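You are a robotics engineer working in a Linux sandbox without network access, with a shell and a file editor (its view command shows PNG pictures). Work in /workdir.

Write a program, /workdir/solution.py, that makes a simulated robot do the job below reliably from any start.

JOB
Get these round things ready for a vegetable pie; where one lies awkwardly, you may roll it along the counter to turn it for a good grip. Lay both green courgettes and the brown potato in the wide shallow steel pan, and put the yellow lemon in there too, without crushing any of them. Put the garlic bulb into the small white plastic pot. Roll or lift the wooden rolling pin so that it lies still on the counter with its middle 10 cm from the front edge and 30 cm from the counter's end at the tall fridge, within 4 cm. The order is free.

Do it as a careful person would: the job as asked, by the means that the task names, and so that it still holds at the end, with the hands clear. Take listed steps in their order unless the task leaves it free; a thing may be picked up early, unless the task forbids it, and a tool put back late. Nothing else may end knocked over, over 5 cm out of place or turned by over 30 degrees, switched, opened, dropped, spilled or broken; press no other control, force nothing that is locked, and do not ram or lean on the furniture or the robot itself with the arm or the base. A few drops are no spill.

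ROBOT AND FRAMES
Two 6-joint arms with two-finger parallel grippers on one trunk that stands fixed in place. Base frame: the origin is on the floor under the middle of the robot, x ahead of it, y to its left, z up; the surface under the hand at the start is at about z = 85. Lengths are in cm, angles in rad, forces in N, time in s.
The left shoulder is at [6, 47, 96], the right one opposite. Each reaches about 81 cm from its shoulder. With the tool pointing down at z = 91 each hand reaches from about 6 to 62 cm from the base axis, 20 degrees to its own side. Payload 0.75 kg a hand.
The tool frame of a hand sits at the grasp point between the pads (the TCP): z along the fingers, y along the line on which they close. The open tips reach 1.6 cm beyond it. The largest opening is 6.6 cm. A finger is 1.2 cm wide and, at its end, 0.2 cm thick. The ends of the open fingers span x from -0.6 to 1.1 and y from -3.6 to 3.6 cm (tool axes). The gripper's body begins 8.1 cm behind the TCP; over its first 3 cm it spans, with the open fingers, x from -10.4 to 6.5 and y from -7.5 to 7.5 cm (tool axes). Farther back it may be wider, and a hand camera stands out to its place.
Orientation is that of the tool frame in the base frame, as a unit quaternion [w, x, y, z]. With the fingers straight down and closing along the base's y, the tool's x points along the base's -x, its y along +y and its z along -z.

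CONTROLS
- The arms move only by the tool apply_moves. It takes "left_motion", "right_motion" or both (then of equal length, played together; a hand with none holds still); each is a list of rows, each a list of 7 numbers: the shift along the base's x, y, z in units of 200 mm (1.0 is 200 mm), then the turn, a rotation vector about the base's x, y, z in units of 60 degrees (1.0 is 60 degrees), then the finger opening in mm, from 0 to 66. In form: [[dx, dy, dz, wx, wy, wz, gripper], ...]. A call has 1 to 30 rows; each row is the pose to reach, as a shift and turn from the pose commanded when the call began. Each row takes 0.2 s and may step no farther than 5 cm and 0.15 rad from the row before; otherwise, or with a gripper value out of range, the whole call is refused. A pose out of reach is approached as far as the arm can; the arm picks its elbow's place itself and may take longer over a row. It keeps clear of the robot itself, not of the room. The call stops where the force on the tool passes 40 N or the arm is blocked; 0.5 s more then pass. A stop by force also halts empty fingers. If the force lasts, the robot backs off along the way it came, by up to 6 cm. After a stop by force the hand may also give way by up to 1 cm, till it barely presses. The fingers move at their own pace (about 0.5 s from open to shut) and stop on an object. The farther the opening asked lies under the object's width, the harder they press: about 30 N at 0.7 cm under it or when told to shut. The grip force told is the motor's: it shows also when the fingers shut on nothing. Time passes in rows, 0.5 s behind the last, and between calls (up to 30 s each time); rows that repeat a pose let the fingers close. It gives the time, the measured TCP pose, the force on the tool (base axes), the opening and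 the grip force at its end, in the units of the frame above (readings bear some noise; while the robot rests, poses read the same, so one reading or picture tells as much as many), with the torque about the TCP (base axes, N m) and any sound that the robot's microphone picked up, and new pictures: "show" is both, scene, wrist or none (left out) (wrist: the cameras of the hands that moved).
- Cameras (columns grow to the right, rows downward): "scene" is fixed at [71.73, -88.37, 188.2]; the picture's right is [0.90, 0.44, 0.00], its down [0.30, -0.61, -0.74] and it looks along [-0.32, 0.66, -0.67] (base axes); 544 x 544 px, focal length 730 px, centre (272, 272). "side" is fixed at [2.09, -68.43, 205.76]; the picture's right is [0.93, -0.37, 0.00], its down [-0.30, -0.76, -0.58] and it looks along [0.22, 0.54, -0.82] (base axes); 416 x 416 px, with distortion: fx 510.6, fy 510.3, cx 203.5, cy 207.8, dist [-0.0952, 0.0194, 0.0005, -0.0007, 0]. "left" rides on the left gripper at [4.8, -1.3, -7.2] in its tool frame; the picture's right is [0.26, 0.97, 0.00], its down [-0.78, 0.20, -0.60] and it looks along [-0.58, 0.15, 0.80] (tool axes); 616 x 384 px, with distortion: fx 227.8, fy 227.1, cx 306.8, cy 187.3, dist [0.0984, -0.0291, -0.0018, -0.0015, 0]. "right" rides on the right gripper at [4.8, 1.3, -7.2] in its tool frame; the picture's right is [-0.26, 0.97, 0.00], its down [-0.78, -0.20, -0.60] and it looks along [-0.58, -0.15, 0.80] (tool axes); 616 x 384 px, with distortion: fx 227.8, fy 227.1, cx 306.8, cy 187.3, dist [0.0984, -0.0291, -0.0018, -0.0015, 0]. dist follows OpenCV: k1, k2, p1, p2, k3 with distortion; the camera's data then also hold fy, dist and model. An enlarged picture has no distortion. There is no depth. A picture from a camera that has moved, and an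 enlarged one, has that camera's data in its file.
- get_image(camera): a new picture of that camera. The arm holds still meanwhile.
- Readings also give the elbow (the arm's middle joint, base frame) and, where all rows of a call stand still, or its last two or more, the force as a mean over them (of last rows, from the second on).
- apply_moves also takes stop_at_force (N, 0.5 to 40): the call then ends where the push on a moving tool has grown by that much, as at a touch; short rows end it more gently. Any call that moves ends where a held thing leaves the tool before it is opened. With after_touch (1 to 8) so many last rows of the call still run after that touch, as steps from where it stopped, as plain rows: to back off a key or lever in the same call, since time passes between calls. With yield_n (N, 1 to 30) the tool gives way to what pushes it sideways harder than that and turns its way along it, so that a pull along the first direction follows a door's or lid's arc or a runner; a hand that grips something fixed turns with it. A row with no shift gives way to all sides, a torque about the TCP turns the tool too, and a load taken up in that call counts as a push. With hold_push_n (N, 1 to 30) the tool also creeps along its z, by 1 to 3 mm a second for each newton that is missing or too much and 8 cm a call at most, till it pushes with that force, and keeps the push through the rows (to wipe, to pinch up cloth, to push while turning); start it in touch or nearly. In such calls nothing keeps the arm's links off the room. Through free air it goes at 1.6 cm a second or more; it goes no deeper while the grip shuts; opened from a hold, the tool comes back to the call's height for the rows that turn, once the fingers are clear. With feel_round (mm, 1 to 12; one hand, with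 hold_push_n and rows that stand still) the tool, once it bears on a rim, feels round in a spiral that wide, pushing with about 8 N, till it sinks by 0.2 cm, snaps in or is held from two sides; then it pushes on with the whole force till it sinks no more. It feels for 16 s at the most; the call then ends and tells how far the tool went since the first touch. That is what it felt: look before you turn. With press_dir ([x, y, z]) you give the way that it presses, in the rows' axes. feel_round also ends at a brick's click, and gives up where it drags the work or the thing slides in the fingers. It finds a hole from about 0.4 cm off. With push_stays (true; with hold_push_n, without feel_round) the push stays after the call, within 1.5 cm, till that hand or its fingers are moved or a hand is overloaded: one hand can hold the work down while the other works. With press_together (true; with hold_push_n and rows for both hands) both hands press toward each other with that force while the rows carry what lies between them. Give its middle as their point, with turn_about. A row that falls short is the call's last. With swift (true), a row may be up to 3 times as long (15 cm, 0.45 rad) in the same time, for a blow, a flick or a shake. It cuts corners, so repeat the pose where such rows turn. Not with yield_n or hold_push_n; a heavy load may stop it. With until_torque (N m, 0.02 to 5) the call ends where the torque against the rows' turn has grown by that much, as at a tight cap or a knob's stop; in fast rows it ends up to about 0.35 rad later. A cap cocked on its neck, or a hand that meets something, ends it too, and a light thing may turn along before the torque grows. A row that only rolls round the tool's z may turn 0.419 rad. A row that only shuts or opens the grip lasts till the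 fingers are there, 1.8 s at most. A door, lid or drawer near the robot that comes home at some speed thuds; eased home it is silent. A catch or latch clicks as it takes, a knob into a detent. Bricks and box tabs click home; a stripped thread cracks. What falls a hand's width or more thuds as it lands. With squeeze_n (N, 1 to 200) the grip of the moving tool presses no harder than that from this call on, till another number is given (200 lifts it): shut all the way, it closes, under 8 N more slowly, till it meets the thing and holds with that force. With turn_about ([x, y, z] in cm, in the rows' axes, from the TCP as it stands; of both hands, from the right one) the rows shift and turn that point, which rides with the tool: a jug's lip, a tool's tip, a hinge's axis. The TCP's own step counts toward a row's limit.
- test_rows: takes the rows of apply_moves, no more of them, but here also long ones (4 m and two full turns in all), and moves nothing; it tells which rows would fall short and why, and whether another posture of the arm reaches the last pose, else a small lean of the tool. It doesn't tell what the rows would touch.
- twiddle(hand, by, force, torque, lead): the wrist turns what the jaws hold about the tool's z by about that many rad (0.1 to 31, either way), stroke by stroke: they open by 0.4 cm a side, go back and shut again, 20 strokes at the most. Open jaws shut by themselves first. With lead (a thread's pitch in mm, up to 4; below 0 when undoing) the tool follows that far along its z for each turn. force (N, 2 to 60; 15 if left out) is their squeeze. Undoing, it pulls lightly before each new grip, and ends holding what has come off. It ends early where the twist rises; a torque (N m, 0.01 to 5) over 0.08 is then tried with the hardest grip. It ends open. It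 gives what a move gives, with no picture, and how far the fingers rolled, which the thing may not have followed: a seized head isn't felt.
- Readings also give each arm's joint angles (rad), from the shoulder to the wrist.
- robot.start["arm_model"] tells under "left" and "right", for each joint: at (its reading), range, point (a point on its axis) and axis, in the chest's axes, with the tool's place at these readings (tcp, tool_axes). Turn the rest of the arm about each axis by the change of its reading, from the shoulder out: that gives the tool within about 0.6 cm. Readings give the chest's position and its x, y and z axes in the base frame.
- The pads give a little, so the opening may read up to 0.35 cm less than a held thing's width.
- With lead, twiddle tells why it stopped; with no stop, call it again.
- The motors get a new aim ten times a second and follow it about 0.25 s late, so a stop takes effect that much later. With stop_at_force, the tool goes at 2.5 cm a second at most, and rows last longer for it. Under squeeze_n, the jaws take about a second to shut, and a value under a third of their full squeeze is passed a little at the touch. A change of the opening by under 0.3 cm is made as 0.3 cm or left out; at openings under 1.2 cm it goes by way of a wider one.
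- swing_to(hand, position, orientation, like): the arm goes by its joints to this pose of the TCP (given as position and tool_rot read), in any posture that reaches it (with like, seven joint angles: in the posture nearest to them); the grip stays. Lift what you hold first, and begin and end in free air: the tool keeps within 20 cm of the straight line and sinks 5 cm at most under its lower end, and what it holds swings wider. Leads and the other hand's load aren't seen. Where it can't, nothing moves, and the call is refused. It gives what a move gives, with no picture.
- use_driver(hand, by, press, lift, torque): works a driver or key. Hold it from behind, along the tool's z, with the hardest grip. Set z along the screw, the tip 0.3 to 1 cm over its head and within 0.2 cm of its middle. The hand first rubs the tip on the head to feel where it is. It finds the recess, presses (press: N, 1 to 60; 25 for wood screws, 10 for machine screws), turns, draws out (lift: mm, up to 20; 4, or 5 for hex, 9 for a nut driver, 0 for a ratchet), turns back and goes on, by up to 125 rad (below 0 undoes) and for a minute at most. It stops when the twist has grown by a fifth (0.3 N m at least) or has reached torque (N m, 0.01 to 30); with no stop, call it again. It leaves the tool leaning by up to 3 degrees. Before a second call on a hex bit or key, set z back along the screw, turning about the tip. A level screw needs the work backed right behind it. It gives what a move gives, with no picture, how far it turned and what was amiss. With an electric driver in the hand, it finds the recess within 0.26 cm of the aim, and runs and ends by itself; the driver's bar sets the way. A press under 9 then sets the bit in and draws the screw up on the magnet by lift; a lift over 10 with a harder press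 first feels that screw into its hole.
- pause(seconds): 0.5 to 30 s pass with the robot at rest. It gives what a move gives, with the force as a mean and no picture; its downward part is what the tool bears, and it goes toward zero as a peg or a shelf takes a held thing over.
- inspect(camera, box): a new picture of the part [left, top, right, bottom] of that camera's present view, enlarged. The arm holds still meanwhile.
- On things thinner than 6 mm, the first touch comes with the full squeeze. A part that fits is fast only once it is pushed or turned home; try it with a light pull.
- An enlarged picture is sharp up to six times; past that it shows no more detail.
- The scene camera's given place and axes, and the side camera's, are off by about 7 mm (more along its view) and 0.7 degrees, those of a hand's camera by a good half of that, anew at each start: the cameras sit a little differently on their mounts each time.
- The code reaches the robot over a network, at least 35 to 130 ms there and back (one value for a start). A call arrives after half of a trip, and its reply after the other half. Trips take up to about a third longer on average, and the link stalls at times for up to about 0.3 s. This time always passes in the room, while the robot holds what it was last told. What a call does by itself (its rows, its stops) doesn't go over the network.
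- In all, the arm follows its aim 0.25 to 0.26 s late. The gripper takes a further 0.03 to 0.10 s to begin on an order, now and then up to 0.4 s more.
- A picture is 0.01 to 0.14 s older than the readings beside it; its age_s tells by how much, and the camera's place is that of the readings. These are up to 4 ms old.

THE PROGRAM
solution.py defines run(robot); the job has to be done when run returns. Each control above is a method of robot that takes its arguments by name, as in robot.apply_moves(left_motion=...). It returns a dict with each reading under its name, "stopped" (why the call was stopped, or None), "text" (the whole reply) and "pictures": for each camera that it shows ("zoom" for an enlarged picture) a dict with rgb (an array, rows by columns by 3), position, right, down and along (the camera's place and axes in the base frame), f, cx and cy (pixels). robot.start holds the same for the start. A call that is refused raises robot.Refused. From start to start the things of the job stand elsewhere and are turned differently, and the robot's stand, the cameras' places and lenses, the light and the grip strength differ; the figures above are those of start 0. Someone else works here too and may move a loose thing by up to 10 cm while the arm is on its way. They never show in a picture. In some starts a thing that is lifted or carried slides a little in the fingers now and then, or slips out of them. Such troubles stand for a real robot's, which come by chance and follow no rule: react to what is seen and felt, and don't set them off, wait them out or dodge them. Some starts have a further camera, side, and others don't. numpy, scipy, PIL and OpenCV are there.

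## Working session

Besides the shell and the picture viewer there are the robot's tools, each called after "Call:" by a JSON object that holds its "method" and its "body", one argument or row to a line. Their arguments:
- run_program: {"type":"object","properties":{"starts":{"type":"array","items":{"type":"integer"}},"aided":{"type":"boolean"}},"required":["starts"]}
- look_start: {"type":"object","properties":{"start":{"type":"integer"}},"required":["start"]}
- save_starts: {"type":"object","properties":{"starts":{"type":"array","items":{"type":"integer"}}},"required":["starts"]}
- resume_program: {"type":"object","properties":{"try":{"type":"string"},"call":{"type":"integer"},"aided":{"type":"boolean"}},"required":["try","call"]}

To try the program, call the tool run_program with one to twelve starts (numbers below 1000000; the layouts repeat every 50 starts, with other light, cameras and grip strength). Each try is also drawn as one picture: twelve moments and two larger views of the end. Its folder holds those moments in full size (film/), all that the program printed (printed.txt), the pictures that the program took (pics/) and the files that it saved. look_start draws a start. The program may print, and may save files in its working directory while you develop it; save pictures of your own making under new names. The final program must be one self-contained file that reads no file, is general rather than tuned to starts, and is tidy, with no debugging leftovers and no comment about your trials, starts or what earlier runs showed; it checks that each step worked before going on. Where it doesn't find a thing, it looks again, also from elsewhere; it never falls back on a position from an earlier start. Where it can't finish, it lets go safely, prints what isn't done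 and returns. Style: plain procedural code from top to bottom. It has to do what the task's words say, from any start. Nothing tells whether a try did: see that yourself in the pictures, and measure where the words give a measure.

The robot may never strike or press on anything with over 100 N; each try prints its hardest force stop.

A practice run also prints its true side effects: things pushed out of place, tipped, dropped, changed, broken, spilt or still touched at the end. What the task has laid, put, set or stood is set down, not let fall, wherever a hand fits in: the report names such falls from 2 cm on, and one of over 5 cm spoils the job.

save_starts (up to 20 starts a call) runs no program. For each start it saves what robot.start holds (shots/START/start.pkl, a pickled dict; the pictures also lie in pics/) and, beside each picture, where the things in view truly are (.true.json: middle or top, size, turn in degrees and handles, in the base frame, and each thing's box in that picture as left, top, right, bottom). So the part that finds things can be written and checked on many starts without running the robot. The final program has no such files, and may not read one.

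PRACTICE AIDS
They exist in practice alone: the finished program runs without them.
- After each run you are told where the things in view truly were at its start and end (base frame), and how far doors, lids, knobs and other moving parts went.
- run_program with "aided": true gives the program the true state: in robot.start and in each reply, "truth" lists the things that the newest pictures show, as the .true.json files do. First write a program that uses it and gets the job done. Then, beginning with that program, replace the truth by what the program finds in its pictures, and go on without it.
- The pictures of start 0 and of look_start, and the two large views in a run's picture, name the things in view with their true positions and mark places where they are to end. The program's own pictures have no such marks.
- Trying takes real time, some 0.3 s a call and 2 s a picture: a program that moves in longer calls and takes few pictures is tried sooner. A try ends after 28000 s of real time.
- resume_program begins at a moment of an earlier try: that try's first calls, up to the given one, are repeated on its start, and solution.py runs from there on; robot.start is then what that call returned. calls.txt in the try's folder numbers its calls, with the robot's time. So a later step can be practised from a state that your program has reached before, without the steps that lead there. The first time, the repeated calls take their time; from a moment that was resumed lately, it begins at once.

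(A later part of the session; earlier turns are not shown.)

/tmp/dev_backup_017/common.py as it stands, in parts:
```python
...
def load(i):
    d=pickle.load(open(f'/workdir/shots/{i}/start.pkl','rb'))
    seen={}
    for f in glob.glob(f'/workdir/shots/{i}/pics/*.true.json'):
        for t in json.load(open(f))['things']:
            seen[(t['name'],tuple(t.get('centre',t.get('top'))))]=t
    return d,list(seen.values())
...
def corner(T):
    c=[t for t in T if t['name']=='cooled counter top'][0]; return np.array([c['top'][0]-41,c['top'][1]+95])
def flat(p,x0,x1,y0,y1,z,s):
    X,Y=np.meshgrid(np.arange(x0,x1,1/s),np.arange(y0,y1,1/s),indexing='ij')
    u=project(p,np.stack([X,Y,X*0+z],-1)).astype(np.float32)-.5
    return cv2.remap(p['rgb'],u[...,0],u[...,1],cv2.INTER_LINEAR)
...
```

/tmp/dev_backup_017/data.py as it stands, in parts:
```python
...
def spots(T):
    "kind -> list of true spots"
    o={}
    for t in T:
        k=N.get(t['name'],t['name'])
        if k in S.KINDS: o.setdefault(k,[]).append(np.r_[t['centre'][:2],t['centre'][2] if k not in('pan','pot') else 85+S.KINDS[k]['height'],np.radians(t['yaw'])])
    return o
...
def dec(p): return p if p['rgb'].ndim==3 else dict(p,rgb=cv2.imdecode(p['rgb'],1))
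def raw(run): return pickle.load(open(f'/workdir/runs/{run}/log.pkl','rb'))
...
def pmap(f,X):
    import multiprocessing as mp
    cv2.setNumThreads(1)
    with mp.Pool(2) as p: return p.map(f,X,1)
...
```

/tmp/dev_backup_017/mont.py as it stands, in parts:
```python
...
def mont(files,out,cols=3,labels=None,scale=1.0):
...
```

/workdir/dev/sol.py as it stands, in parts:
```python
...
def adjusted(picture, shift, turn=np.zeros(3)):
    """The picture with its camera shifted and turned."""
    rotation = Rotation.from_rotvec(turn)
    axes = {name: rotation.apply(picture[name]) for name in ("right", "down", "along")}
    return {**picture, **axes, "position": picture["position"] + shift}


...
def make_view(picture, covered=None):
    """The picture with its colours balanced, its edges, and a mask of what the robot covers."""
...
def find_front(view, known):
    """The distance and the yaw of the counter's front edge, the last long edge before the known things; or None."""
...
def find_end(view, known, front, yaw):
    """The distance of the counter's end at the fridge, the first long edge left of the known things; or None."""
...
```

View /workdir/dev/b.jpg

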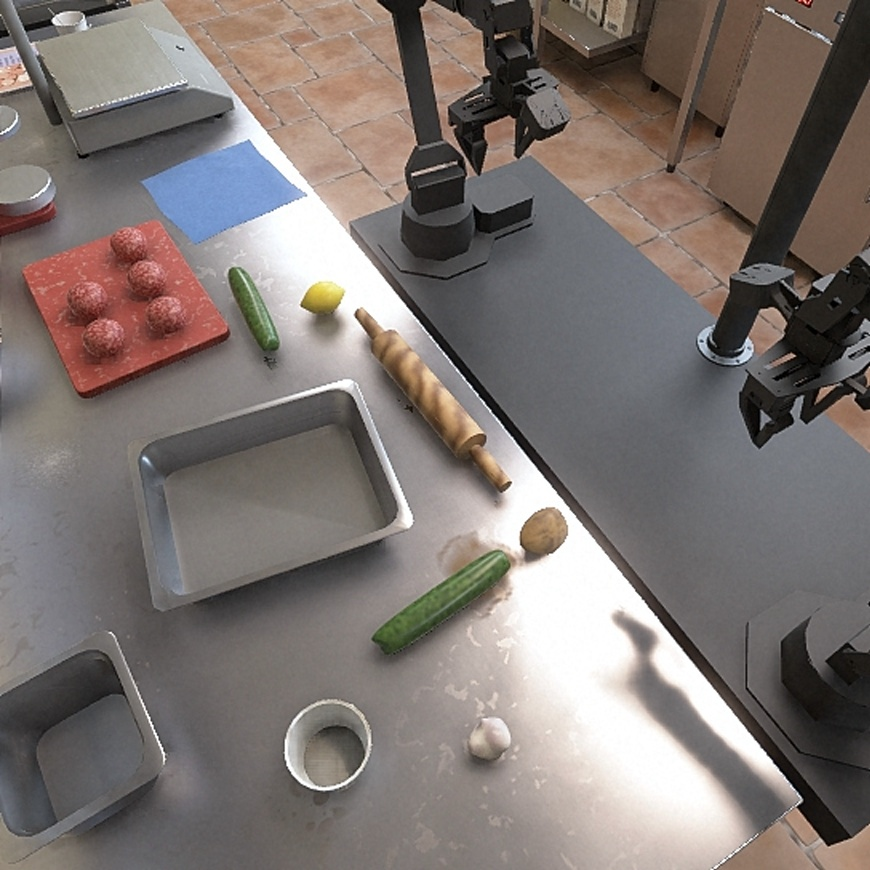

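```bash
cd /workdir/dev && export OMP_NUM_THREADS=1; cat > mk_scenes.py <<'E'
"collects first-survey scene pictures (calibrated) and shots into scenes.pkl"
from data import *
out=[]
enc=lambda p:dict(p,rgb=cv2.imencode('.jpg',p['rgb'],[cv2.IMWRITE_JPEG_QUALITY,98,cv2.IMWRITE_JPEG_SAMPLING_FACTOR,cv2.IMWRITE_JPEG_SAMPLING_FACTOR_444])[1]) if p['rgb'].ndim==3 else p
for d in sorted(glob.glob('/workdir/runs/0[1-9]*')):
    run=os.path.basename(d)
    try: L=raw(run)
    except Exception: continue
    if 'cal' not in L[0] or not L[0].get('truth'): continue
    I=[i for i,r in enumerate(L) if r['call']=='get_image' and 'scene' in r['pictures']]
    if not I: continue
    O={**spots(L[0]['truth']),**{k:v for k,v in spots(L[I[0]]['truth']).items() if k!='courgette' or len(v)==2}}
    if len(O)==7: out.append((run[:3]+'/'+run[9:],S.adjusted(L[I[0]]['pictures']['scene'],*L[0]['cal'][0]),O,corner(L[0]['truth'])))
for i in sorted(int(os.path.basename(p)) for p in glob.glob('/workdir/shots/*')):
    d,T=load(i); O=spots(T)
    if len(O)==7: out.append((f's{i}',enc(d['pictures']['scene']),O,corner(T)))
pickle.dump(out,open('scenes.pkl','wb')); print(len(out))
E
python mk_scenes.py; cat > t_end.py <<'E'
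from data import *
C=pickle.load(open('scenes.pkl','rb'))
def one(case):
    lab,p,O,c=case; v=S.make_view(dec(p)); out=[]
    for kinds in (('pan','rolling pin','courgette','lemon'),list(O)):
        known=[(k,s) for k in kinds for s in O[k]]
        line=S.find_front(v,known)
        if line is None: out+=[99,99]; continue
        e=S.find_end(v,known,*line); out+=[line[0]-c[0],99 if e is None else e-c[1]]
    return lab,np.array(out)
if __name__=='__main__':
    R=pmap(one,C)
    for lab,e in R:
        if np.abs(e).max()>(4.5 if lab[0]=='s' else 1.8): print(lab,e.round(1),end=' | ')
    A=np.array([e for lab,e in R if lab[0]!='s' and np.abs(e).max()<5]); print('\n',len(A),A.mean(0),A.std(0))
E
python t_end.py | cut -c1-3000
```

```text
145
017/218 [ 0.6 -1.2  0.6 -1.8] | 019/312 [0.8 2.9 0.8 3.2] | 021/352 [  0.2 -38.9   0.2  -0.4] | s10 [ -2.8 -14.6  -2.8   5.7] | s11 [-0.  -4.5 -0.  -5. ] | s17 [ -0.  -18.3  -0.   -1.6] | s205 [  1.8 -28.8   1.8  -2.5] | s219 [  1.6 -38.2   1.8   2.9] | s251 [  0.8 -31.9   0.8   2.4] | s256 [-1.2  4.6 -1.2  4.7] | s265 [ -0.  -23.9  -0.    3.7] | 
 64 [-0.03  0.03 -0.01 -0.04] [0.29 0.72 0.29 0.78]
```

```bash
cd /workdir/dev && export OMP_NUM_THREADS=1; python - <<'E' | cut -c1-250 | head -40
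from data import *
C={c[0]:c for c in pickle.load(open('scenes.pkl','rb'))}
ims=[];labs=[]
for lab in ('019/312','021/352','s10','s17','s205','s219','s251','s265'):
    _,p,O,c=C[lab]; v=S.make_view(dec(p)); known=[(k,s) for k in ('pan','rolling pin','courgette','lemon') for s in O[k]]
    front,yaw=S.find_front(v,known); e=S.find_end(v,known,front,yaw)
    im=flat(v,5,75,-10,85,85,4)[...,::-1].copy()
    cv2.line(im,(int((e+10)*4),0),(int((e+10)*4),30),(0,0,255),1); cv2.line(im,(int((c[1]+10)*4),0),(int((c[1]+10)*4),30),(0,255,0),1)
    ims.append(im); labs.append(lab)
mont(ims,'a.jpg',4,labs,1)
L=raw('019_start312'); print([n['corner'][:2] for r in L for n in r.get('notes',[]) if n['f']=='survey'],corner(L[0]['truth']),L[0]['cal'][0])
E
```

```text
[array([26.3 , 57.54]), array([26.3 , 57.39]), array([26.3 , 57.37]), array([26.3 , 57.36]), array([26.3 , 57.37]), array([26.3 , 57.37]), array([26.3 , 57.38]), array([26.3 , 57.39]), array([26.3 , 57.48])] [25. 55.] (array([0.45, 0.93, 0.07]), arra
```

View /workdir/dev/a.jpg

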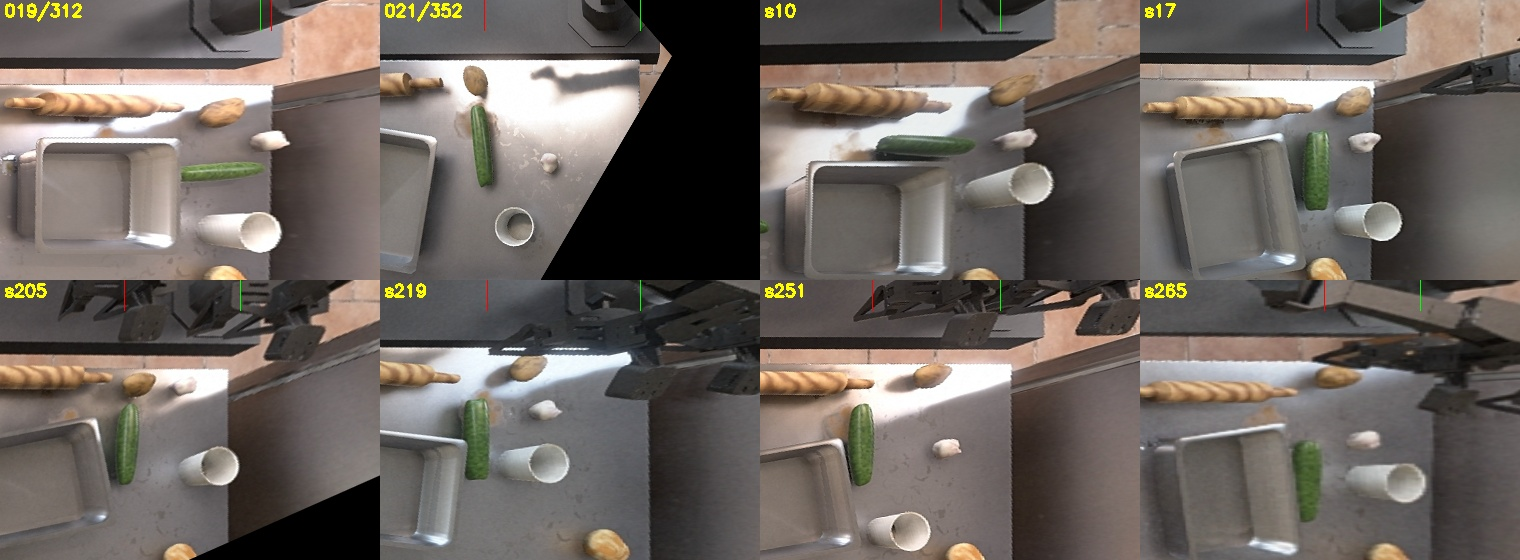

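```bash
cd /workdir/dev; ls; wc -l p_*.py; cat p_0_head.py p_1_camera.py
```

```text
a.jpg
b.jpg
build.sh
c.jpg
cal.pkl
common.py
data.py
ed.py
explore2.py
m1.jpg
m2.jpg
mk_scenes.py
mont.py
old_find.txt
p_0_head.py
p_1_camera.py
p_2_find.py
p_3_plan.py
p_4_move.py
p_5_look.py
p_6_act.py
pnp.py
scenes.pkl
sol.py
t_above.py
t_cal.py
t_col.py
t_corner.py
t_end.py
t_find.py
t_first.py
t_fits.py
t_gap.py
t_hand.py
t_log.py
t_moved.py
t_notes.py
t_pan.py
t_plan.py
t_scene.py
t_search.py
t_show.py
t_slip.py
t_start.py
t_survey.py
t_tau.py
tail_fric.py
tail_log.py
tail_pan.py
tail_stress.py
tail_truth.py
tips.py
  105 p_0_head.py
  115 p_1_camera.py
  227 p_2_find.py
  331 p_3_plan.py
  171 p_4_move.py
  188 p_5_look.py
  252 p_6_act.py
 1389 total
"""Puts courgettes, potato and lemon in the pan, the garlic in the pot and the rolling pin on its mark.

Lengths are in cm, angles in rad. A pose of a hand is [x, y, z, yaw, roll, pitch], with the fingers
pointing down at roll = pitch = 0. A spot of a thing is [x, y, z, yaw] of its middle.
"""
from collections import Counter
from types import SimpleNamespace

import cv2
import numpy as np
from scipy.optimize import least_squares
from scipy.spatial.transform import Rotation

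HANDS = ("left", "right")
TOP = 85.0            # height of the counter
CLEAR = TOP + 13      # a height of the TCP that is clear of all things
TIP = 1.6             # the fingertips' reach beyond the TCP
UP = np.array([0.0, 0.0, 1.0])
DOWN = Rotation.from_matrix(np.diag([-1.0, 1.0, -1.0]))

PAN_RIM, PAN_FLOOR = TOP + 6.5, TOP + 0.4
PAN_HALF = (15.7, 12.65)      # half length and width to the middle of the flange
POT_RIM, POT_RADIUS = TOP + 6.1, 4.45

SHOULDERS = {"left": np.array([6.0, 47, 96]), "right": np.array([6.0, -47, 96])}
WRIST, ARM = 20.0, 60.58      # from the TCP back to the wrist; from the shoulder to the wrist of the straight arm
EASY_REACH, REACH = 56.5, 59.2
WRIST_BEND = 2.13             # a little short of the joint's end
WIDEST = 6.6                  # opening of the fingers
PITCHES = np.radians([12, 0, -12, -22, -30, -37])
ROLLS = np.radians([-20, -10, 0, 10, 20])
TOUCH = 12.0                  # an upward force that friction alone does not read as
LEEWAY = 0.4                  # a vegetable that is brushed rolls aside
EASY, RELAY, NEVER = 6.0, 2.0, 1000.0     # costs

# half: half the length; radius: half the width; height: of the middle (of the rim for vessels);
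# grip: height of the TCP in a grasp; squeeze: in N; hue, saturation (at least) and lightness (against the
# picture's greys): its colours; contrast: of a clear edge; slack: how well it keeps to its shape;
# sure: the score of a fit that can be trusted
KINDS = {
    "pan": dict(half=16.3, radius=13.2, height=6.5, hue=None, contrast=4, slack=0.3, sure=0.5),
    "pot": dict(half=4.5, radius=4.5, height=6.1, hue=None, contrast=8, slack=0.3, sure=0.6),
    "rolling pin": dict(half=20, radius=2.6, height=2.6, grip=2.45, squeeze=30,
                        hue=(15, 50), saturation=0.14, lightness=(0.8, 2.2), contrast=8, slack=0.3, sure=0.42),
    "courgette": dict(half=10, radius=2.1, height=2.1, grip=2.4, squeeze=18,
                      hue=(68, 150), saturation=0.14, lightness=(0.3, 2.0), contrast=8, slack=0.35, sure=0.42),
    "lemon": dict(half=3.7, radius=2.7, height=2.6, grip=2.5, squeeze=15,
                  hue=(42, 70), saturation=0.22, lightness=(1.0, 3.0), contrast=10, slack=0.35, sure=0.45),
    "potato": dict(half=3.7, radius=2.8, height=2.4, grip=2.45, squeeze=15,
                   hue=(20, 46), saturation=0.12, lightness=(0.9, 1.45), contrast=8, slack=0.5, sure=0.52),
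    "garlic": dict(half=2.3, radius=2.3, height=2.1, grip=2.6, squeeze=12,
                   hue=None, lightness=(1.25, 1.95), contrast=8, slack=0.5, sure=0.66),
}
VESSELS, LONG = ("pan", "pot"), ("courgette", "rolling pin")
VEGETABLES = ("courgette", "potato", "lemon")
FOR_PAN = ("first courgette", "second courgette", "potato", "lemon")
MOVABLE = FOR_PAN + ("garlic", "rolling pin")
NAMES = ("pan", "rolling pin", "first courgette", "second courgette", "lemon", "pot", "potato", "garlic")
KIND_OF = {name: "courgette" if "courgette" in name else name for name in NAMES}


# ---------------------------------------------------------------- geometry

def unit(vectors):
    return vectors / np.maximum(np.linalg.norm(vectors, axis=-1, keepdims=True), 1e-9)


def wrap(angle, period=2 * np.pi):
    return (angle + period / 2) % period - period / 2


def apart(first, second):
    """Level distance between two places."""
    return np.linalg.norm(first[:2] - second[:2])


def grid(*axes):
    """All combinations of the given values, one to a row."""
    return np.stack(np.meshgrid(*axes, indexing="ij"), -1).reshape(-1, len(axes)).astype(float)


def heading(yaw):
    return np.stack([np.cos(yaw), np.sin(yaw), np.zeros_like(yaw)], -1)


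def tool_rotation(reading, hand):
    return Rotation.from_quat(np.roll(reading[hand + "_tool_rot"], -1))


def fingertips(reading, hand):
    return reading[hand + "_position"] + tool_rotation(reading, hand).apply([0.25, 0, TIP])


def pan_distance(pan, points, rounding=2.5):
    """Level distance of points from the middle of the pan's flange, below 0 inside."""
    offset = points[..., :2] - pan[:2]
    local = np.abs(np.stack([offset @ heading(pan[3])[:2], offset @ heading(pan[3] + np.pi / 2)[:2]], -1))
    beyond = local - PAN_HALF + rounding
    return np.linalg.norm(np.maximum(beyond, 0), axis=-1) + np.minimum(beyond.max(-1), 0) - rounding


def resting_height(kind, places, pan):
    """Height of a thing's middle where it lies on the counter or in the pan."""
    in_pan = pan is not None and kind != "pan" and pan_distance(pan, places) < 0
    return np.where(in_pan, PAN_FLOOR, TOP) + KINDS[kind]["height"] + 0 * places[..., 0]


# ---------------------------------------------------------------- cameras

def project(picture, points):
    """Pixel coordinates of points."""
    axes = np.array([picture["right"], picture["down"], picture["along"]])
    local = (np.asarray(points, float) - picture["position"]) @ axes.T
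    depth = np.maximum(local[..., 2], 0.1)
    x, y = local[..., 0] / depth, local[..., 1] / depth
    if "dist" in picture:
        k1, k2, p1, p2 = picture["dist"][:4]
        r = np.minimum(x * x + y * y, 2.8)
        gain = 1 + k1 * r + k2 * r * r
        x, y = (x * gain + 2 * p1 * x * y + p2 * (r + 2 * x * x),
                y * gain + 2 * p2 * x * y + p1 * (r + 2 * y * y))
    return np.stack([picture["f"] * x + picture["cx"],
                     picture.get("fy", picture["f"]) * y + picture["cy"]], -1)


def sample(image, pixels):
    """Interpolated values of an image at an array of pixel coordinates."""
    flat = pixels.reshape(-1, 2).astype(np.float32) - 0.5
    padded = np.zeros((len(flat) // 1024 + 1, 1024, 2), np.float32)
    padded.reshape(-1, 2)[:len(flat)] = flat
    values = cv2.remap(image, padded, None, cv2.INTER_LINEAR, borderMode=cv2.BORDER_REPLICATE)
    return values.reshape(-1, *image.shape[2:])[:len(flat)].reshape(pixels.shape[:-1] + image.shape[2:])


def adjusted(picture, shift, turn=np.zeros(3)):
    """The picture with its camera shifted and turned."""
    rotation = Rotation.from_rotvec(turn)
    axes = {name: rotation.apply(picture[name]) for name in ("right", "down", "along")}
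    return {**picture, **axes, "position": picture["position"] + shift}


def finger_shape(reading, hand, length, margin=0.0):
    """For both fingers, the corners of their last `length` cm."""
    fingers = []
    for side in (-1, 1):
        corners = []
        for height in (-margin, min(length, 4.8), length):
            taper = np.clip(height, 0, 4.8)
            for x in (-0.3 - 0.19 * taper - margin, 0.8 + 0.21 * taper + 0.5 * max(height - 4.8, 0) + margin):
                for y in (-margin, 0.15 + 0.47 * taper + margin):
                    corners.append([x, side * (reading[hand + "_opening"] / 2 + y), TIP - height])
        fingers.append(reading[hand + "_position"] + tool_rotation(reading, hand).apply(corners))
    return fingers


def painted(picture, solids):
    """Mask of the pixels that convex solids cover."""
    mask = np.zeros(picture["rgb"].shape[:2], np.uint8)
    for corners in solids:
        hull = cv2.convexHull(np.round(project(picture, corners) - 0.5).astype(np.int32))
        cv2.fillConvexPoly(mask, hull, 1)
    return mask


def mount_error(readings, hand):
    """How far a hand's camera sits from its nominal place (tool axes), from the fingertips' outline."""
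    steps = np.linspace(0.1, 0.9, 9)[:, None]
    points, tangents, sides = [], [], []
    for side in (-1, 1):
        corners = np.array([[1.19, 4.28, TIP - 2], [0.77, 3.3, TIP], [-0.24, 3.3, TIP], [-0.58, 3.3, TIP - 2]])
        corners[:, 1] *= side
        for a, b in zip(corners[:-1], corners[1:]):
            points += list(a + steps * (b - a))
            tangents += [0.01 * (b - a)] * len(steps)
            sides += [side] * len(steps)
    points, tangents, sides = np.array(points), np.array(tangents), np.array(sides)
    best = np.zeros(3)
    for span, count, reach in ((1.3, 21, 3.0), (0.15, 7, 1.5), (0.05, 5, 1.2)):
        shifts = best + grid(*[np.linspace(-span, span, count)] * 3)
        contrast = 0
        for reading in readings:
            picture, tcp = reading["pictures"][hand], reading[hand + "_position"]
            to_base = tool_rotation(reading, hand).as_matrix().T
            light = np.log(cv2.GaussianBlur(picture["rgb"].max(2).astype(np.float32), (0, 0), 1) + 10)
            along = project(picture, tcp + (points + tangents) @ to_base) - project(picture, tcp + points @ to_base)
            outward = reach * unit(along)[:, ::-1] * [-1, 1] * sides[:, None]
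            pixels = project(picture, tcp + (points - shifts[:, None]) @ to_base)
            step = sample(light, pixels + outward) - sample(light, pixels - outward)
            contrast = contrast + np.clip(step, -0.2, 0.9).mean(1)
        best = shifts[contrast.argmax()]
    return best


def fingertip_pixel(hand, opened, shut, first, second):
    """Where the shut fingertips show in a scene picture, from what changed as they shut; None if unclear."""
    before, after = (cv2.GaussianBlur(p["rgb"].astype(np.float32), (0, 0), 1.2) for p in (first, second))
    after *= np.median((before + 5) / (after + 5))
    changed = np.clip(np.abs(after - before).max(2) / 10, 0, 1) - 0.5

    def covered(length, margin=0.0):
        return painted(second, finger_shape(opened, hand, length, margin) + finger_shape(shut, hand, length, margin))

    inside, around = covered(3.5), covered(2.5, 0.6) & (1 - covered(8))
    left, top, width, height = cv2.boundingRect(inside | around)
    template = (inside / inside.sum() - around / around.sum())[top:top + height, left:left + width]
    _, match, _, place = cv2.minMaxLoc(cv2.matchTemplate(changed, template.astype(np.float32), cv2.TM_CCORR))
    if match < 0.3:
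        return None
    return project(second, fingertips(shut, hand)) + place - (left, top)


def scene_error(sightings):
    """The scene camera's shift and turn that best explain (picture, point, pixel) sightings."""
    def misfit(error):
        misses = [(project(adjusted(picture, error[:3], error[3:]), point) - pixel)
                  * np.linalg.norm(point - picture["position"]) / picture["f"] / 0.4
                  for picture, point, pixel in sightings]
        return np.concatenate(misses + [error[:3] / 0.6, error[3:] / 0.01])
    error = least_squares(misfit, np.zeros(6), x_scale=[1] * 3 + [0.01] * 3).x
    return error[:3], error[3:]
```

```bash
cd /workdir/dev; cat p_2_find.py; cat t_end.py
```

```text
# ---------------------------------------------------------------- finding things in a picture

def make_view(picture, covered=None):
    """The picture with its colours balanced, its edges, and a mask of what the robot covers."""
    rgb = cv2.GaussianBlur(picture["rgb"].astype(np.float32) / 255, (0, 0), 0.8)
    hsv = cv2.cvtColor(rgb, cv2.COLOR_RGB2HSV)
    covered = np.zeros(rgb.shape[:2], np.uint8) if covered is None else covered
    neutral = (hsv[..., 1] < 0.3) & (hsv[..., 2] > 0.2) & (hsv[..., 2] < 0.9) & (covered == 0)
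    grey = np.median(rgb[neutral], 0) if neutral.any() else np.full(3, 0.5)
    balanced = (rgb * (grey.mean() / grey) ** np.clip((1 - rgb) / 0.15, 0, 1)).astype(np.float32)
    lab = cv2.cvtColor(np.clip(balanced, 0, 1), cv2.COLOR_RGB2Lab)
    gradient = (cv2.Sobel(lab, -1, 1, 0) + 1j * cv2.Sobel(lab, -1, 0, 1)) / 4
    slope = np.linalg.norm(gradient, axis=2).astype(np.float32)
    lie = (gradient ** 2).sum(2) / (slope ** 2 + 1e-6)
    covered = cv2.copyMakeBorder(covered[3:-3, 3:-3], 3, 3, 3, 3, cv2.BORDER_CONSTANT, value=1)
    return {**picture, "hsv": cv2.cvtColor(balanced, cv2.COLOR_RGB2HSV), "lab": lab, "grey": grey.mean(),
            "edges": np.maximum(slope - cv2.blur(slope, (7, 7)) * 0.8, 0), "lie": np.dstack([lie.real, lie.imag]),
            "free": 1 - covered.astype(np.float32)}


def colour_mask(view, kind):
    """How well each pixel suits the kind's colour, from 0 to 1."""
    hue, saturation, value = np.moveaxis(view["hsv"], 2, 0)
    if KINDS[kind]["hue"] is None:
        lightest = {"pan": 0.3, "pot": 0.8, "garlic": 1.2}[kind] * view["grey"]
        return (np.clip((0.3 - saturation) / 0.08, 0, 1) * np.clip(value / lightest, 0, 1) ** 2).astype(np.float32)
    low, high = KINDS[kind]["hue"]
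    return (np.clip(np.minimum(hue - low, high - hue) / 4 + 0.5, 0, 1)
            * np.clip((saturation - KINDS[kind]["saturation"]) / 0.1 + 0.5, 0, 1)).astype(np.float32)


def profile(kind, count):
    """Rows (place on the axis, radius, direction) that go round a long thing."""
    radius = KINDS[kind]["radius"]
    if kind == "courgette":
        places = np.linspace(-8.3, 8.3, count // 3)
        radii = radius - 0.4 * (places / 8.3) ** 2
        ends = [(8.5, 1.65, turn) for turn in np.linspace(-1, 1, count // 6)]
    else:
        places = np.r_[np.linspace(-11.5, 11.5, count // 3), -18.5, -16, 16, 18.5]
        radii = np.where(np.abs(places) < 12.5, radius, 1.15)
        ends = [(19.3, 1.1, turn) for turn in (-0.4, 0, 0.4)] + [(11.2, 2.6, turn) for turn in (-0.8, 0.8)]
    one_side = np.vstack([np.c_[places, radii, np.full(len(places), np.pi / 2)], ends])
    return np.vstack([one_side, one_side * [-1, 1, 1] + [0, 0, np.pi]])


def rims(kind, count):
    """Rows (x, y, z, outward direction) along the edges of a vessel, from the middle of its rim."""
    if kind == "pot":
        turn = np.linspace(0, 2 * np.pi, count, endpoint=False)
        return np.vstack([np.c_[radius * heading(turn[::skip])[:, :2], 0 * turn[::skip] + z, turn[::skip]]
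                          for radius, z, skip in ((POT_RADIUS, 0, 1), (3.4, TOP - POT_RIM, 3))])
    rows = []
    for length, width, z, share in ((16.25, 13.25, 0, 10), (15.15, 12.1, 0, 10), (14, 11, 0.4 + TOP - PAN_RIM, 20)):
        for along in np.linspace(-0.8, 0.8, count // share):
            rows += [(length, along * width, z, 0), (-length, along * width, z, np.pi),
                     (along * length, width, z, np.pi / 2), (along * length, -width, z, -np.pi / 2)]
    return np.array(rows)


def outline(kind, spots, eye, count):
    """Points on the outline of a thing at each of the spots, seen from eye, their outward directions and radii."""
    middle, yaw = spots[..., None, :3], spots[..., None, 3]
    if kind in VESSELS:
        x, y, z, turn = rims(kind, count).T
        points = middle + x[:, None] * heading(yaw) + y[:, None] * heading(yaw + np.pi / 2) + z[:, None] * UP
        return points, unit(np.cross(points - eye, heading(yaw + turn + np.pi / 2))), 1.0
    if kind in LONG:
        place, radius, turn = profile(kind, count).T[..., None]
        core = middle + place * heading(yaw)
        across = unit(np.cross(heading(yaw), core - eye))
        normals = np.cos(turn) * unit(np.cross(core - eye, across)) + np.sin(turn) * across
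        return core + radius * normals, normals, radius
    size = np.array([KINDS[kind][name] for name in ("half", "radius", "height")])
    axes = np.concatenate([heading(yaw), heading(yaw + np.pi / 2), 0 * middle + UP], -2)
    toward = (eye - middle) @ axes.swapaxes(-1, -2) / size
    nearness = 1 / np.maximum((toward ** 2).sum(-1, keepdims=True), 1.1)
    turn, across = np.linspace(0, 2 * np.pi, count, endpoint=False)[:, None], unit(np.cross(toward, [1, 0.01, 0]))
    ball = nearness * toward + np.sqrt(1 - nearness) * (np.cos(turn) * across + np.sin(turn) * unit(np.cross(toward, across)))
    return middle + (ball * size) @ axes, unit((ball / size) @ axes), size[2]


def visible(view, points, pan):
    """1 for points that are in the picture and hidden by neither the robot nor the pan."""
    seen = sample(view["free"], project(view, points))
    if pan is None:
        return seen
    ray = view["position"] - points
    at_rim = points + ray * np.maximum(PAN_RIM - points[..., 2:], 0) / np.maximum(ray[..., 2:], 1)
    return seen * (np.sign(pan_distance(pan, points)) * pan_distance(pan, at_rim) > 0.9)


def edge_frames(view, points, normals):
    """For outline points, how an edge along the outline would lie in the picture, in the form of view["lie"]."""
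    across, down = np.moveaxis(unit(project(view, points + 0.1 * normals) - project(view, points)), -1, 0)
    return np.stack([across ** 2 - down ** 2, 2 * across * down], -1)


def likely_spots(view, kind, mask, box, pan):
    """The most promising distinct spots for a thing within box (x from, x to, y from, y to)."""
    half, radius = KINDS[kind]["half"], KINDS[kind]["radius"]
    step = 1.5 if kind == "pan" else 0.7 if half == radius else 1.0
    places = grid(np.arange(box[0], box[1], step), np.arange(box[2], box[3], step))
    places = np.c_[places, resting_height(kind, places, pan)]
    pixels = project(view, places)
    within = ((pixels > 0) & (pixels < mask.shape[::-1])).all(1)
    if not within.any():
        return []
    scale = view["f"] / np.median(np.linalg.norm(places[within] - view["position"], axis=1))

    def spread(image, cm):
        return cv2.dilate(image, cv2.getStructuringElement(cv2.MORPH_ELLIPSE, (2 * int(cm * scale + 0.5) + 1,) * 2))

    coloured = KINDS[kind]["hue"] is not None
    core = cv2.blur(mask, (int(scale) + 1,) * 2)
    places = places[within & (sample(spread(core, 2) if coloured else core, pixels) > 0.5 * (kind not in VESSELS))]
    yaws = [0.0] if half == radius else np.linspace(0, np.pi, 4 if half < 5 else 24, endpoint=False)
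    strength = np.clip(3 * view["edges"] / KINDS[kind]["contrast"], 0, 1)
    blur = 0.35 * step * scale
    edges = cv2.GaussianBlur((strength[..., None] * view["lie"]).astype(np.float32), (0, 0), blur) * max(blur, 1)
    spots, scores = np.zeros((0, 4)), np.zeros(0)
    for yaw in yaws:
        tried = np.c_[places, np.full(len(places), yaw)]
        points, normals, radii = outline(kind, tried, view["position"], 60 if kind == "pan" else 24)
        evidence = np.minimum((sample(edges, project(view, points)) * edge_frames(view, points, normals)).sum(-1), 1)
        if coloured:
            evidence = (evidence / 2 + sample(mask, project(view, points - 0.4 * radii * normals))
                        - sample(mask, project(view, points + normals)) / 2)
        seen = visible(view, points, pan)
        spots = np.vstack([spots, tried])
        scores = np.r_[scores, (evidence * seen).sum(-1) / np.maximum(seen.sum(-1), 0.6 * seen.shape[-1])]
    chosen = []
    while len(chosen) < (8 if coloured else 20) and scores.size and scores.max() > 0.05:
        chosen.append(spots[scores.argmax()])
        scores[np.linalg.norm(spots[:, :2] - chosen[-1][:2], axis=1) < 2.1] = 0
    return chosen


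def fit_outline(view, kind, mask, spot, pan):
    """Moves a spot till the thing's outline lies on edges in the picture. Gives (score from 0 to 1, spot)."""
    spot, slack, swell = spot.copy(), KINDS[kind]["slack"], 0.0
    pitch = max(0.08, 0.6 * np.linalg.norm(spot[:3] - view["position"]) / view["f"])
    offsets = pitch * np.arange(-int(1.5 / pitch) - 5, int(1.5 / pitch) + 6)
    for width in (1.2, 0.9, 0.7, 0.7, 1.5 * slack, 1.5 * slack, 1.5 * slack):
        points, normals, radii = outline(kind, spot, view["position"], 60)
        points = points + swell * normals
        pixels = project(view, points[:, None] + offsets[:, None] * normals[:, None])
        lab, colour = sample(view["lab"], pixels), sample(mask, pixels)
        change = np.linalg.norm(lab[:, 4:] - lab[:, :-4], axis=2)
        sharpness = np.maximum(change[:, 3:-3] - np.minimum(change[:, :-6], change[:, 6:]), 0)
        aligned = (sample(view["lie"], pixels[:, 5:-5]) * edge_frames(view, points, normals)[:, None]).sum(-1)
        suits = colour[:, 1:-9] * (1 - 0.6 * colour[:, 9:-1] * (KINDS[kind]["hue"] is not None))
        suits = (0.2 + 0.8 * suits) * np.clip(0.15 + 1.1 * aligned, 0, 1)
        strength = sharpness / KINDS[kind]["contrast"]
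        best = (np.sqrt(strength) * suits * np.exp(-0.5 * (offsets[5:-5] / width) ** 2)).argmax(1)
        miss = offsets[5:-5][best]
        seen = visible(view, points, pan)
        weight = seen * (np.minimum(strength, 1) * suits)[np.arange(len(best)), best]
        slopes = np.c_[normals[:, :2], (np.cross(UP, points - spot[:3]) * normals).sum(1), np.ones(len(points))]
        weighted = slopes.T * weight / (1 + (miss / width) ** 2)
        stiffness = np.diag([0.2, 0.2, 0.2, 1000 if kind in VESSELS else 3])
        step = np.linalg.solve(weighted @ slopes + stiffness, weighted @ miss - stiffness[3] * swell)
        spot[[0, 1, 3]] += step[:3]
        spot[2], swell = resting_height(kind, spot[:2], pan), swell + step[3]
    score = (weight * np.exp(-0.5 * (miss / slack) ** 2)).sum() / max(seen.sum(), 0.6 * len(seen))
    if kind not in VESSELS:
        inner = np.vstack([points - share * radii * normals for share in (0.3, 0.6, 0.9)])
        shown, pixels = visible(view, inner, pan) + 1e-6, project(view, inner)
        lightness = np.average(sample(view["hsv"], pixels)[:, 2], weights=shown) / view["grey"]
        darkest, lightest = KINDS[kind]["lightness"]
        score *= np.average(sample(mask, pixels), weights=shown)
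        score *= np.clip(1 + min(lightness - darkest, lightest - lightness) / 0.4, 0.45, 1)
    return score * (0.8 + 0.2 * seen.mean()), spot


def without(view, known):
    """The view with all masked out that the known (kind, spot) things cover."""
    solids = [points + 0.3 * normals for points, normals, _ in
              (outline(kind, spot, view["position"], 40) for kind, spot in known)
              if ((points - view["position"]) @ view["along"]).min() > 1]
    return {**view, "free": view["free"] * (1 - painted(view, solids))}


def sightings(view, kind, box, pan=None, known=(), guesses=()):
    """The (score, spot) fits of a thing within box, best first; the known things hide what they cover."""
    view = without(view, [thing for thing in known if thing[0] != "pan"])
    mask = colour_mask(view, kind) * view["free"]
    fits = [fit_outline(view, kind, mask, spot, pan) for spot in [*guesses, *likely_spots(view, kind, mask, box, pan)]]
    return sorted((fit for fit in fits if box[0] < fit[1][0] < box[1] and box[2] < fit[1][1] < box[3]),
                  key=lambda fit: -fit[0])


def edge_strengths(view, depths, span, across, along):
    """How clear an edge shows on the counter at each of the depths, in the direction across, over a span along."""
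    pixels = project(view, depths[:, None, None] * heading(across) + span[:, None] * heading(along) + TOP * UP)
    lab = sample(view["lab"], pixels)
    change = np.linalg.norm(lab[4:] - lab[:-4], axis=2)
    sharpness = change[3:-3] - np.minimum(change[:-6], change[6:])
    seen = sample(view["free"], pixels[5:-5])
    return np.pad((np.clip(sharpness / 8, 0, 1) * seen).sum(1) / np.maximum(seen.sum(1), len(span) / 3), 5)


def strong_peaks(strengths, share):
    return [i for i, strength in enumerate(strengths)
            if strength > max(0.35, share * strengths.max()) and strength >= strengths[i - 4:i + 5].max()]


def find_front(view, known):
    """The distance and the yaw of the counter's front edge, the last long edge before the known things; or None."""
    view, yaws = without(view, known), np.radians(np.arange(-4, 4.1, 0.5))
    depths = np.arange(12, max(min(spot[0] for _, spot in known) + 2, 20), 0.2)
    strengths = np.array([edge_strengths(view, depths, np.arange(-70, 50, 0.5), yaw, yaw + np.pi / 2) for yaw in yaws])
    yaw = yaws[strengths.max(1).argmax()]
    peaks = strong_peaks(strengths[np.abs(yaws - yaw) < 0.01].max(0), 0.7)
    return (depths[peaks[-1]], yaw) if peaks else None


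def find_end(view, known, front, yaw):
    """The distance of the counter's end at the fridge, the first long edge left of the known things; or None."""
    leftmost = max(outline(kind, spot, view["position"], 40)[0][:, 1].max() for kind, spot in known)
    view, depths = without(view, known), leftmost + np.arange(-4, 50, 0.25)
    strengths = np.array([edge_strengths(view, depths, front + np.arange(1, 45, 0.5), turn + np.pi / 2, turn)
                          for turn in yaw + np.radians([-0.5, 0, 0.5])])
    peaks = strong_peaks(strengths.max(0), 0.6)
    return depths[peaks[0]] if peaks else None
from data import *
C=pickle.load(open('scenes.pkl','rb'))
def one(case):
    lab,p,O,c=case; v=S.make_view(dec(p)); out=[]
    for kinds in (('pan','rolling pin','courgette','lemon'),list(O)):
        known=[(k,s) for k in kinds for s in O[k]]
        line=S.find_front(v,known)
        if line is None: out+=[99,99]; continue
        e=S.find_end(v,known,*line); out+=[line[0]-c[0],99 if e is None else e-c[1]]
    return lab,np.array(out)
if __name__=='__main__':
    R=pmap(one,C)
    for lab,e in R:
        if np.abs(e).max()>(4.5 if lab[0]=='s' else 1.8): print(lab,e.round(1),end=' | ')
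    A=np.array([e for lab,e in R if lab[0]!='s' and np.abs(e).max()<5]); print('\n',len(A),A.mean(0),A.std(0))
```

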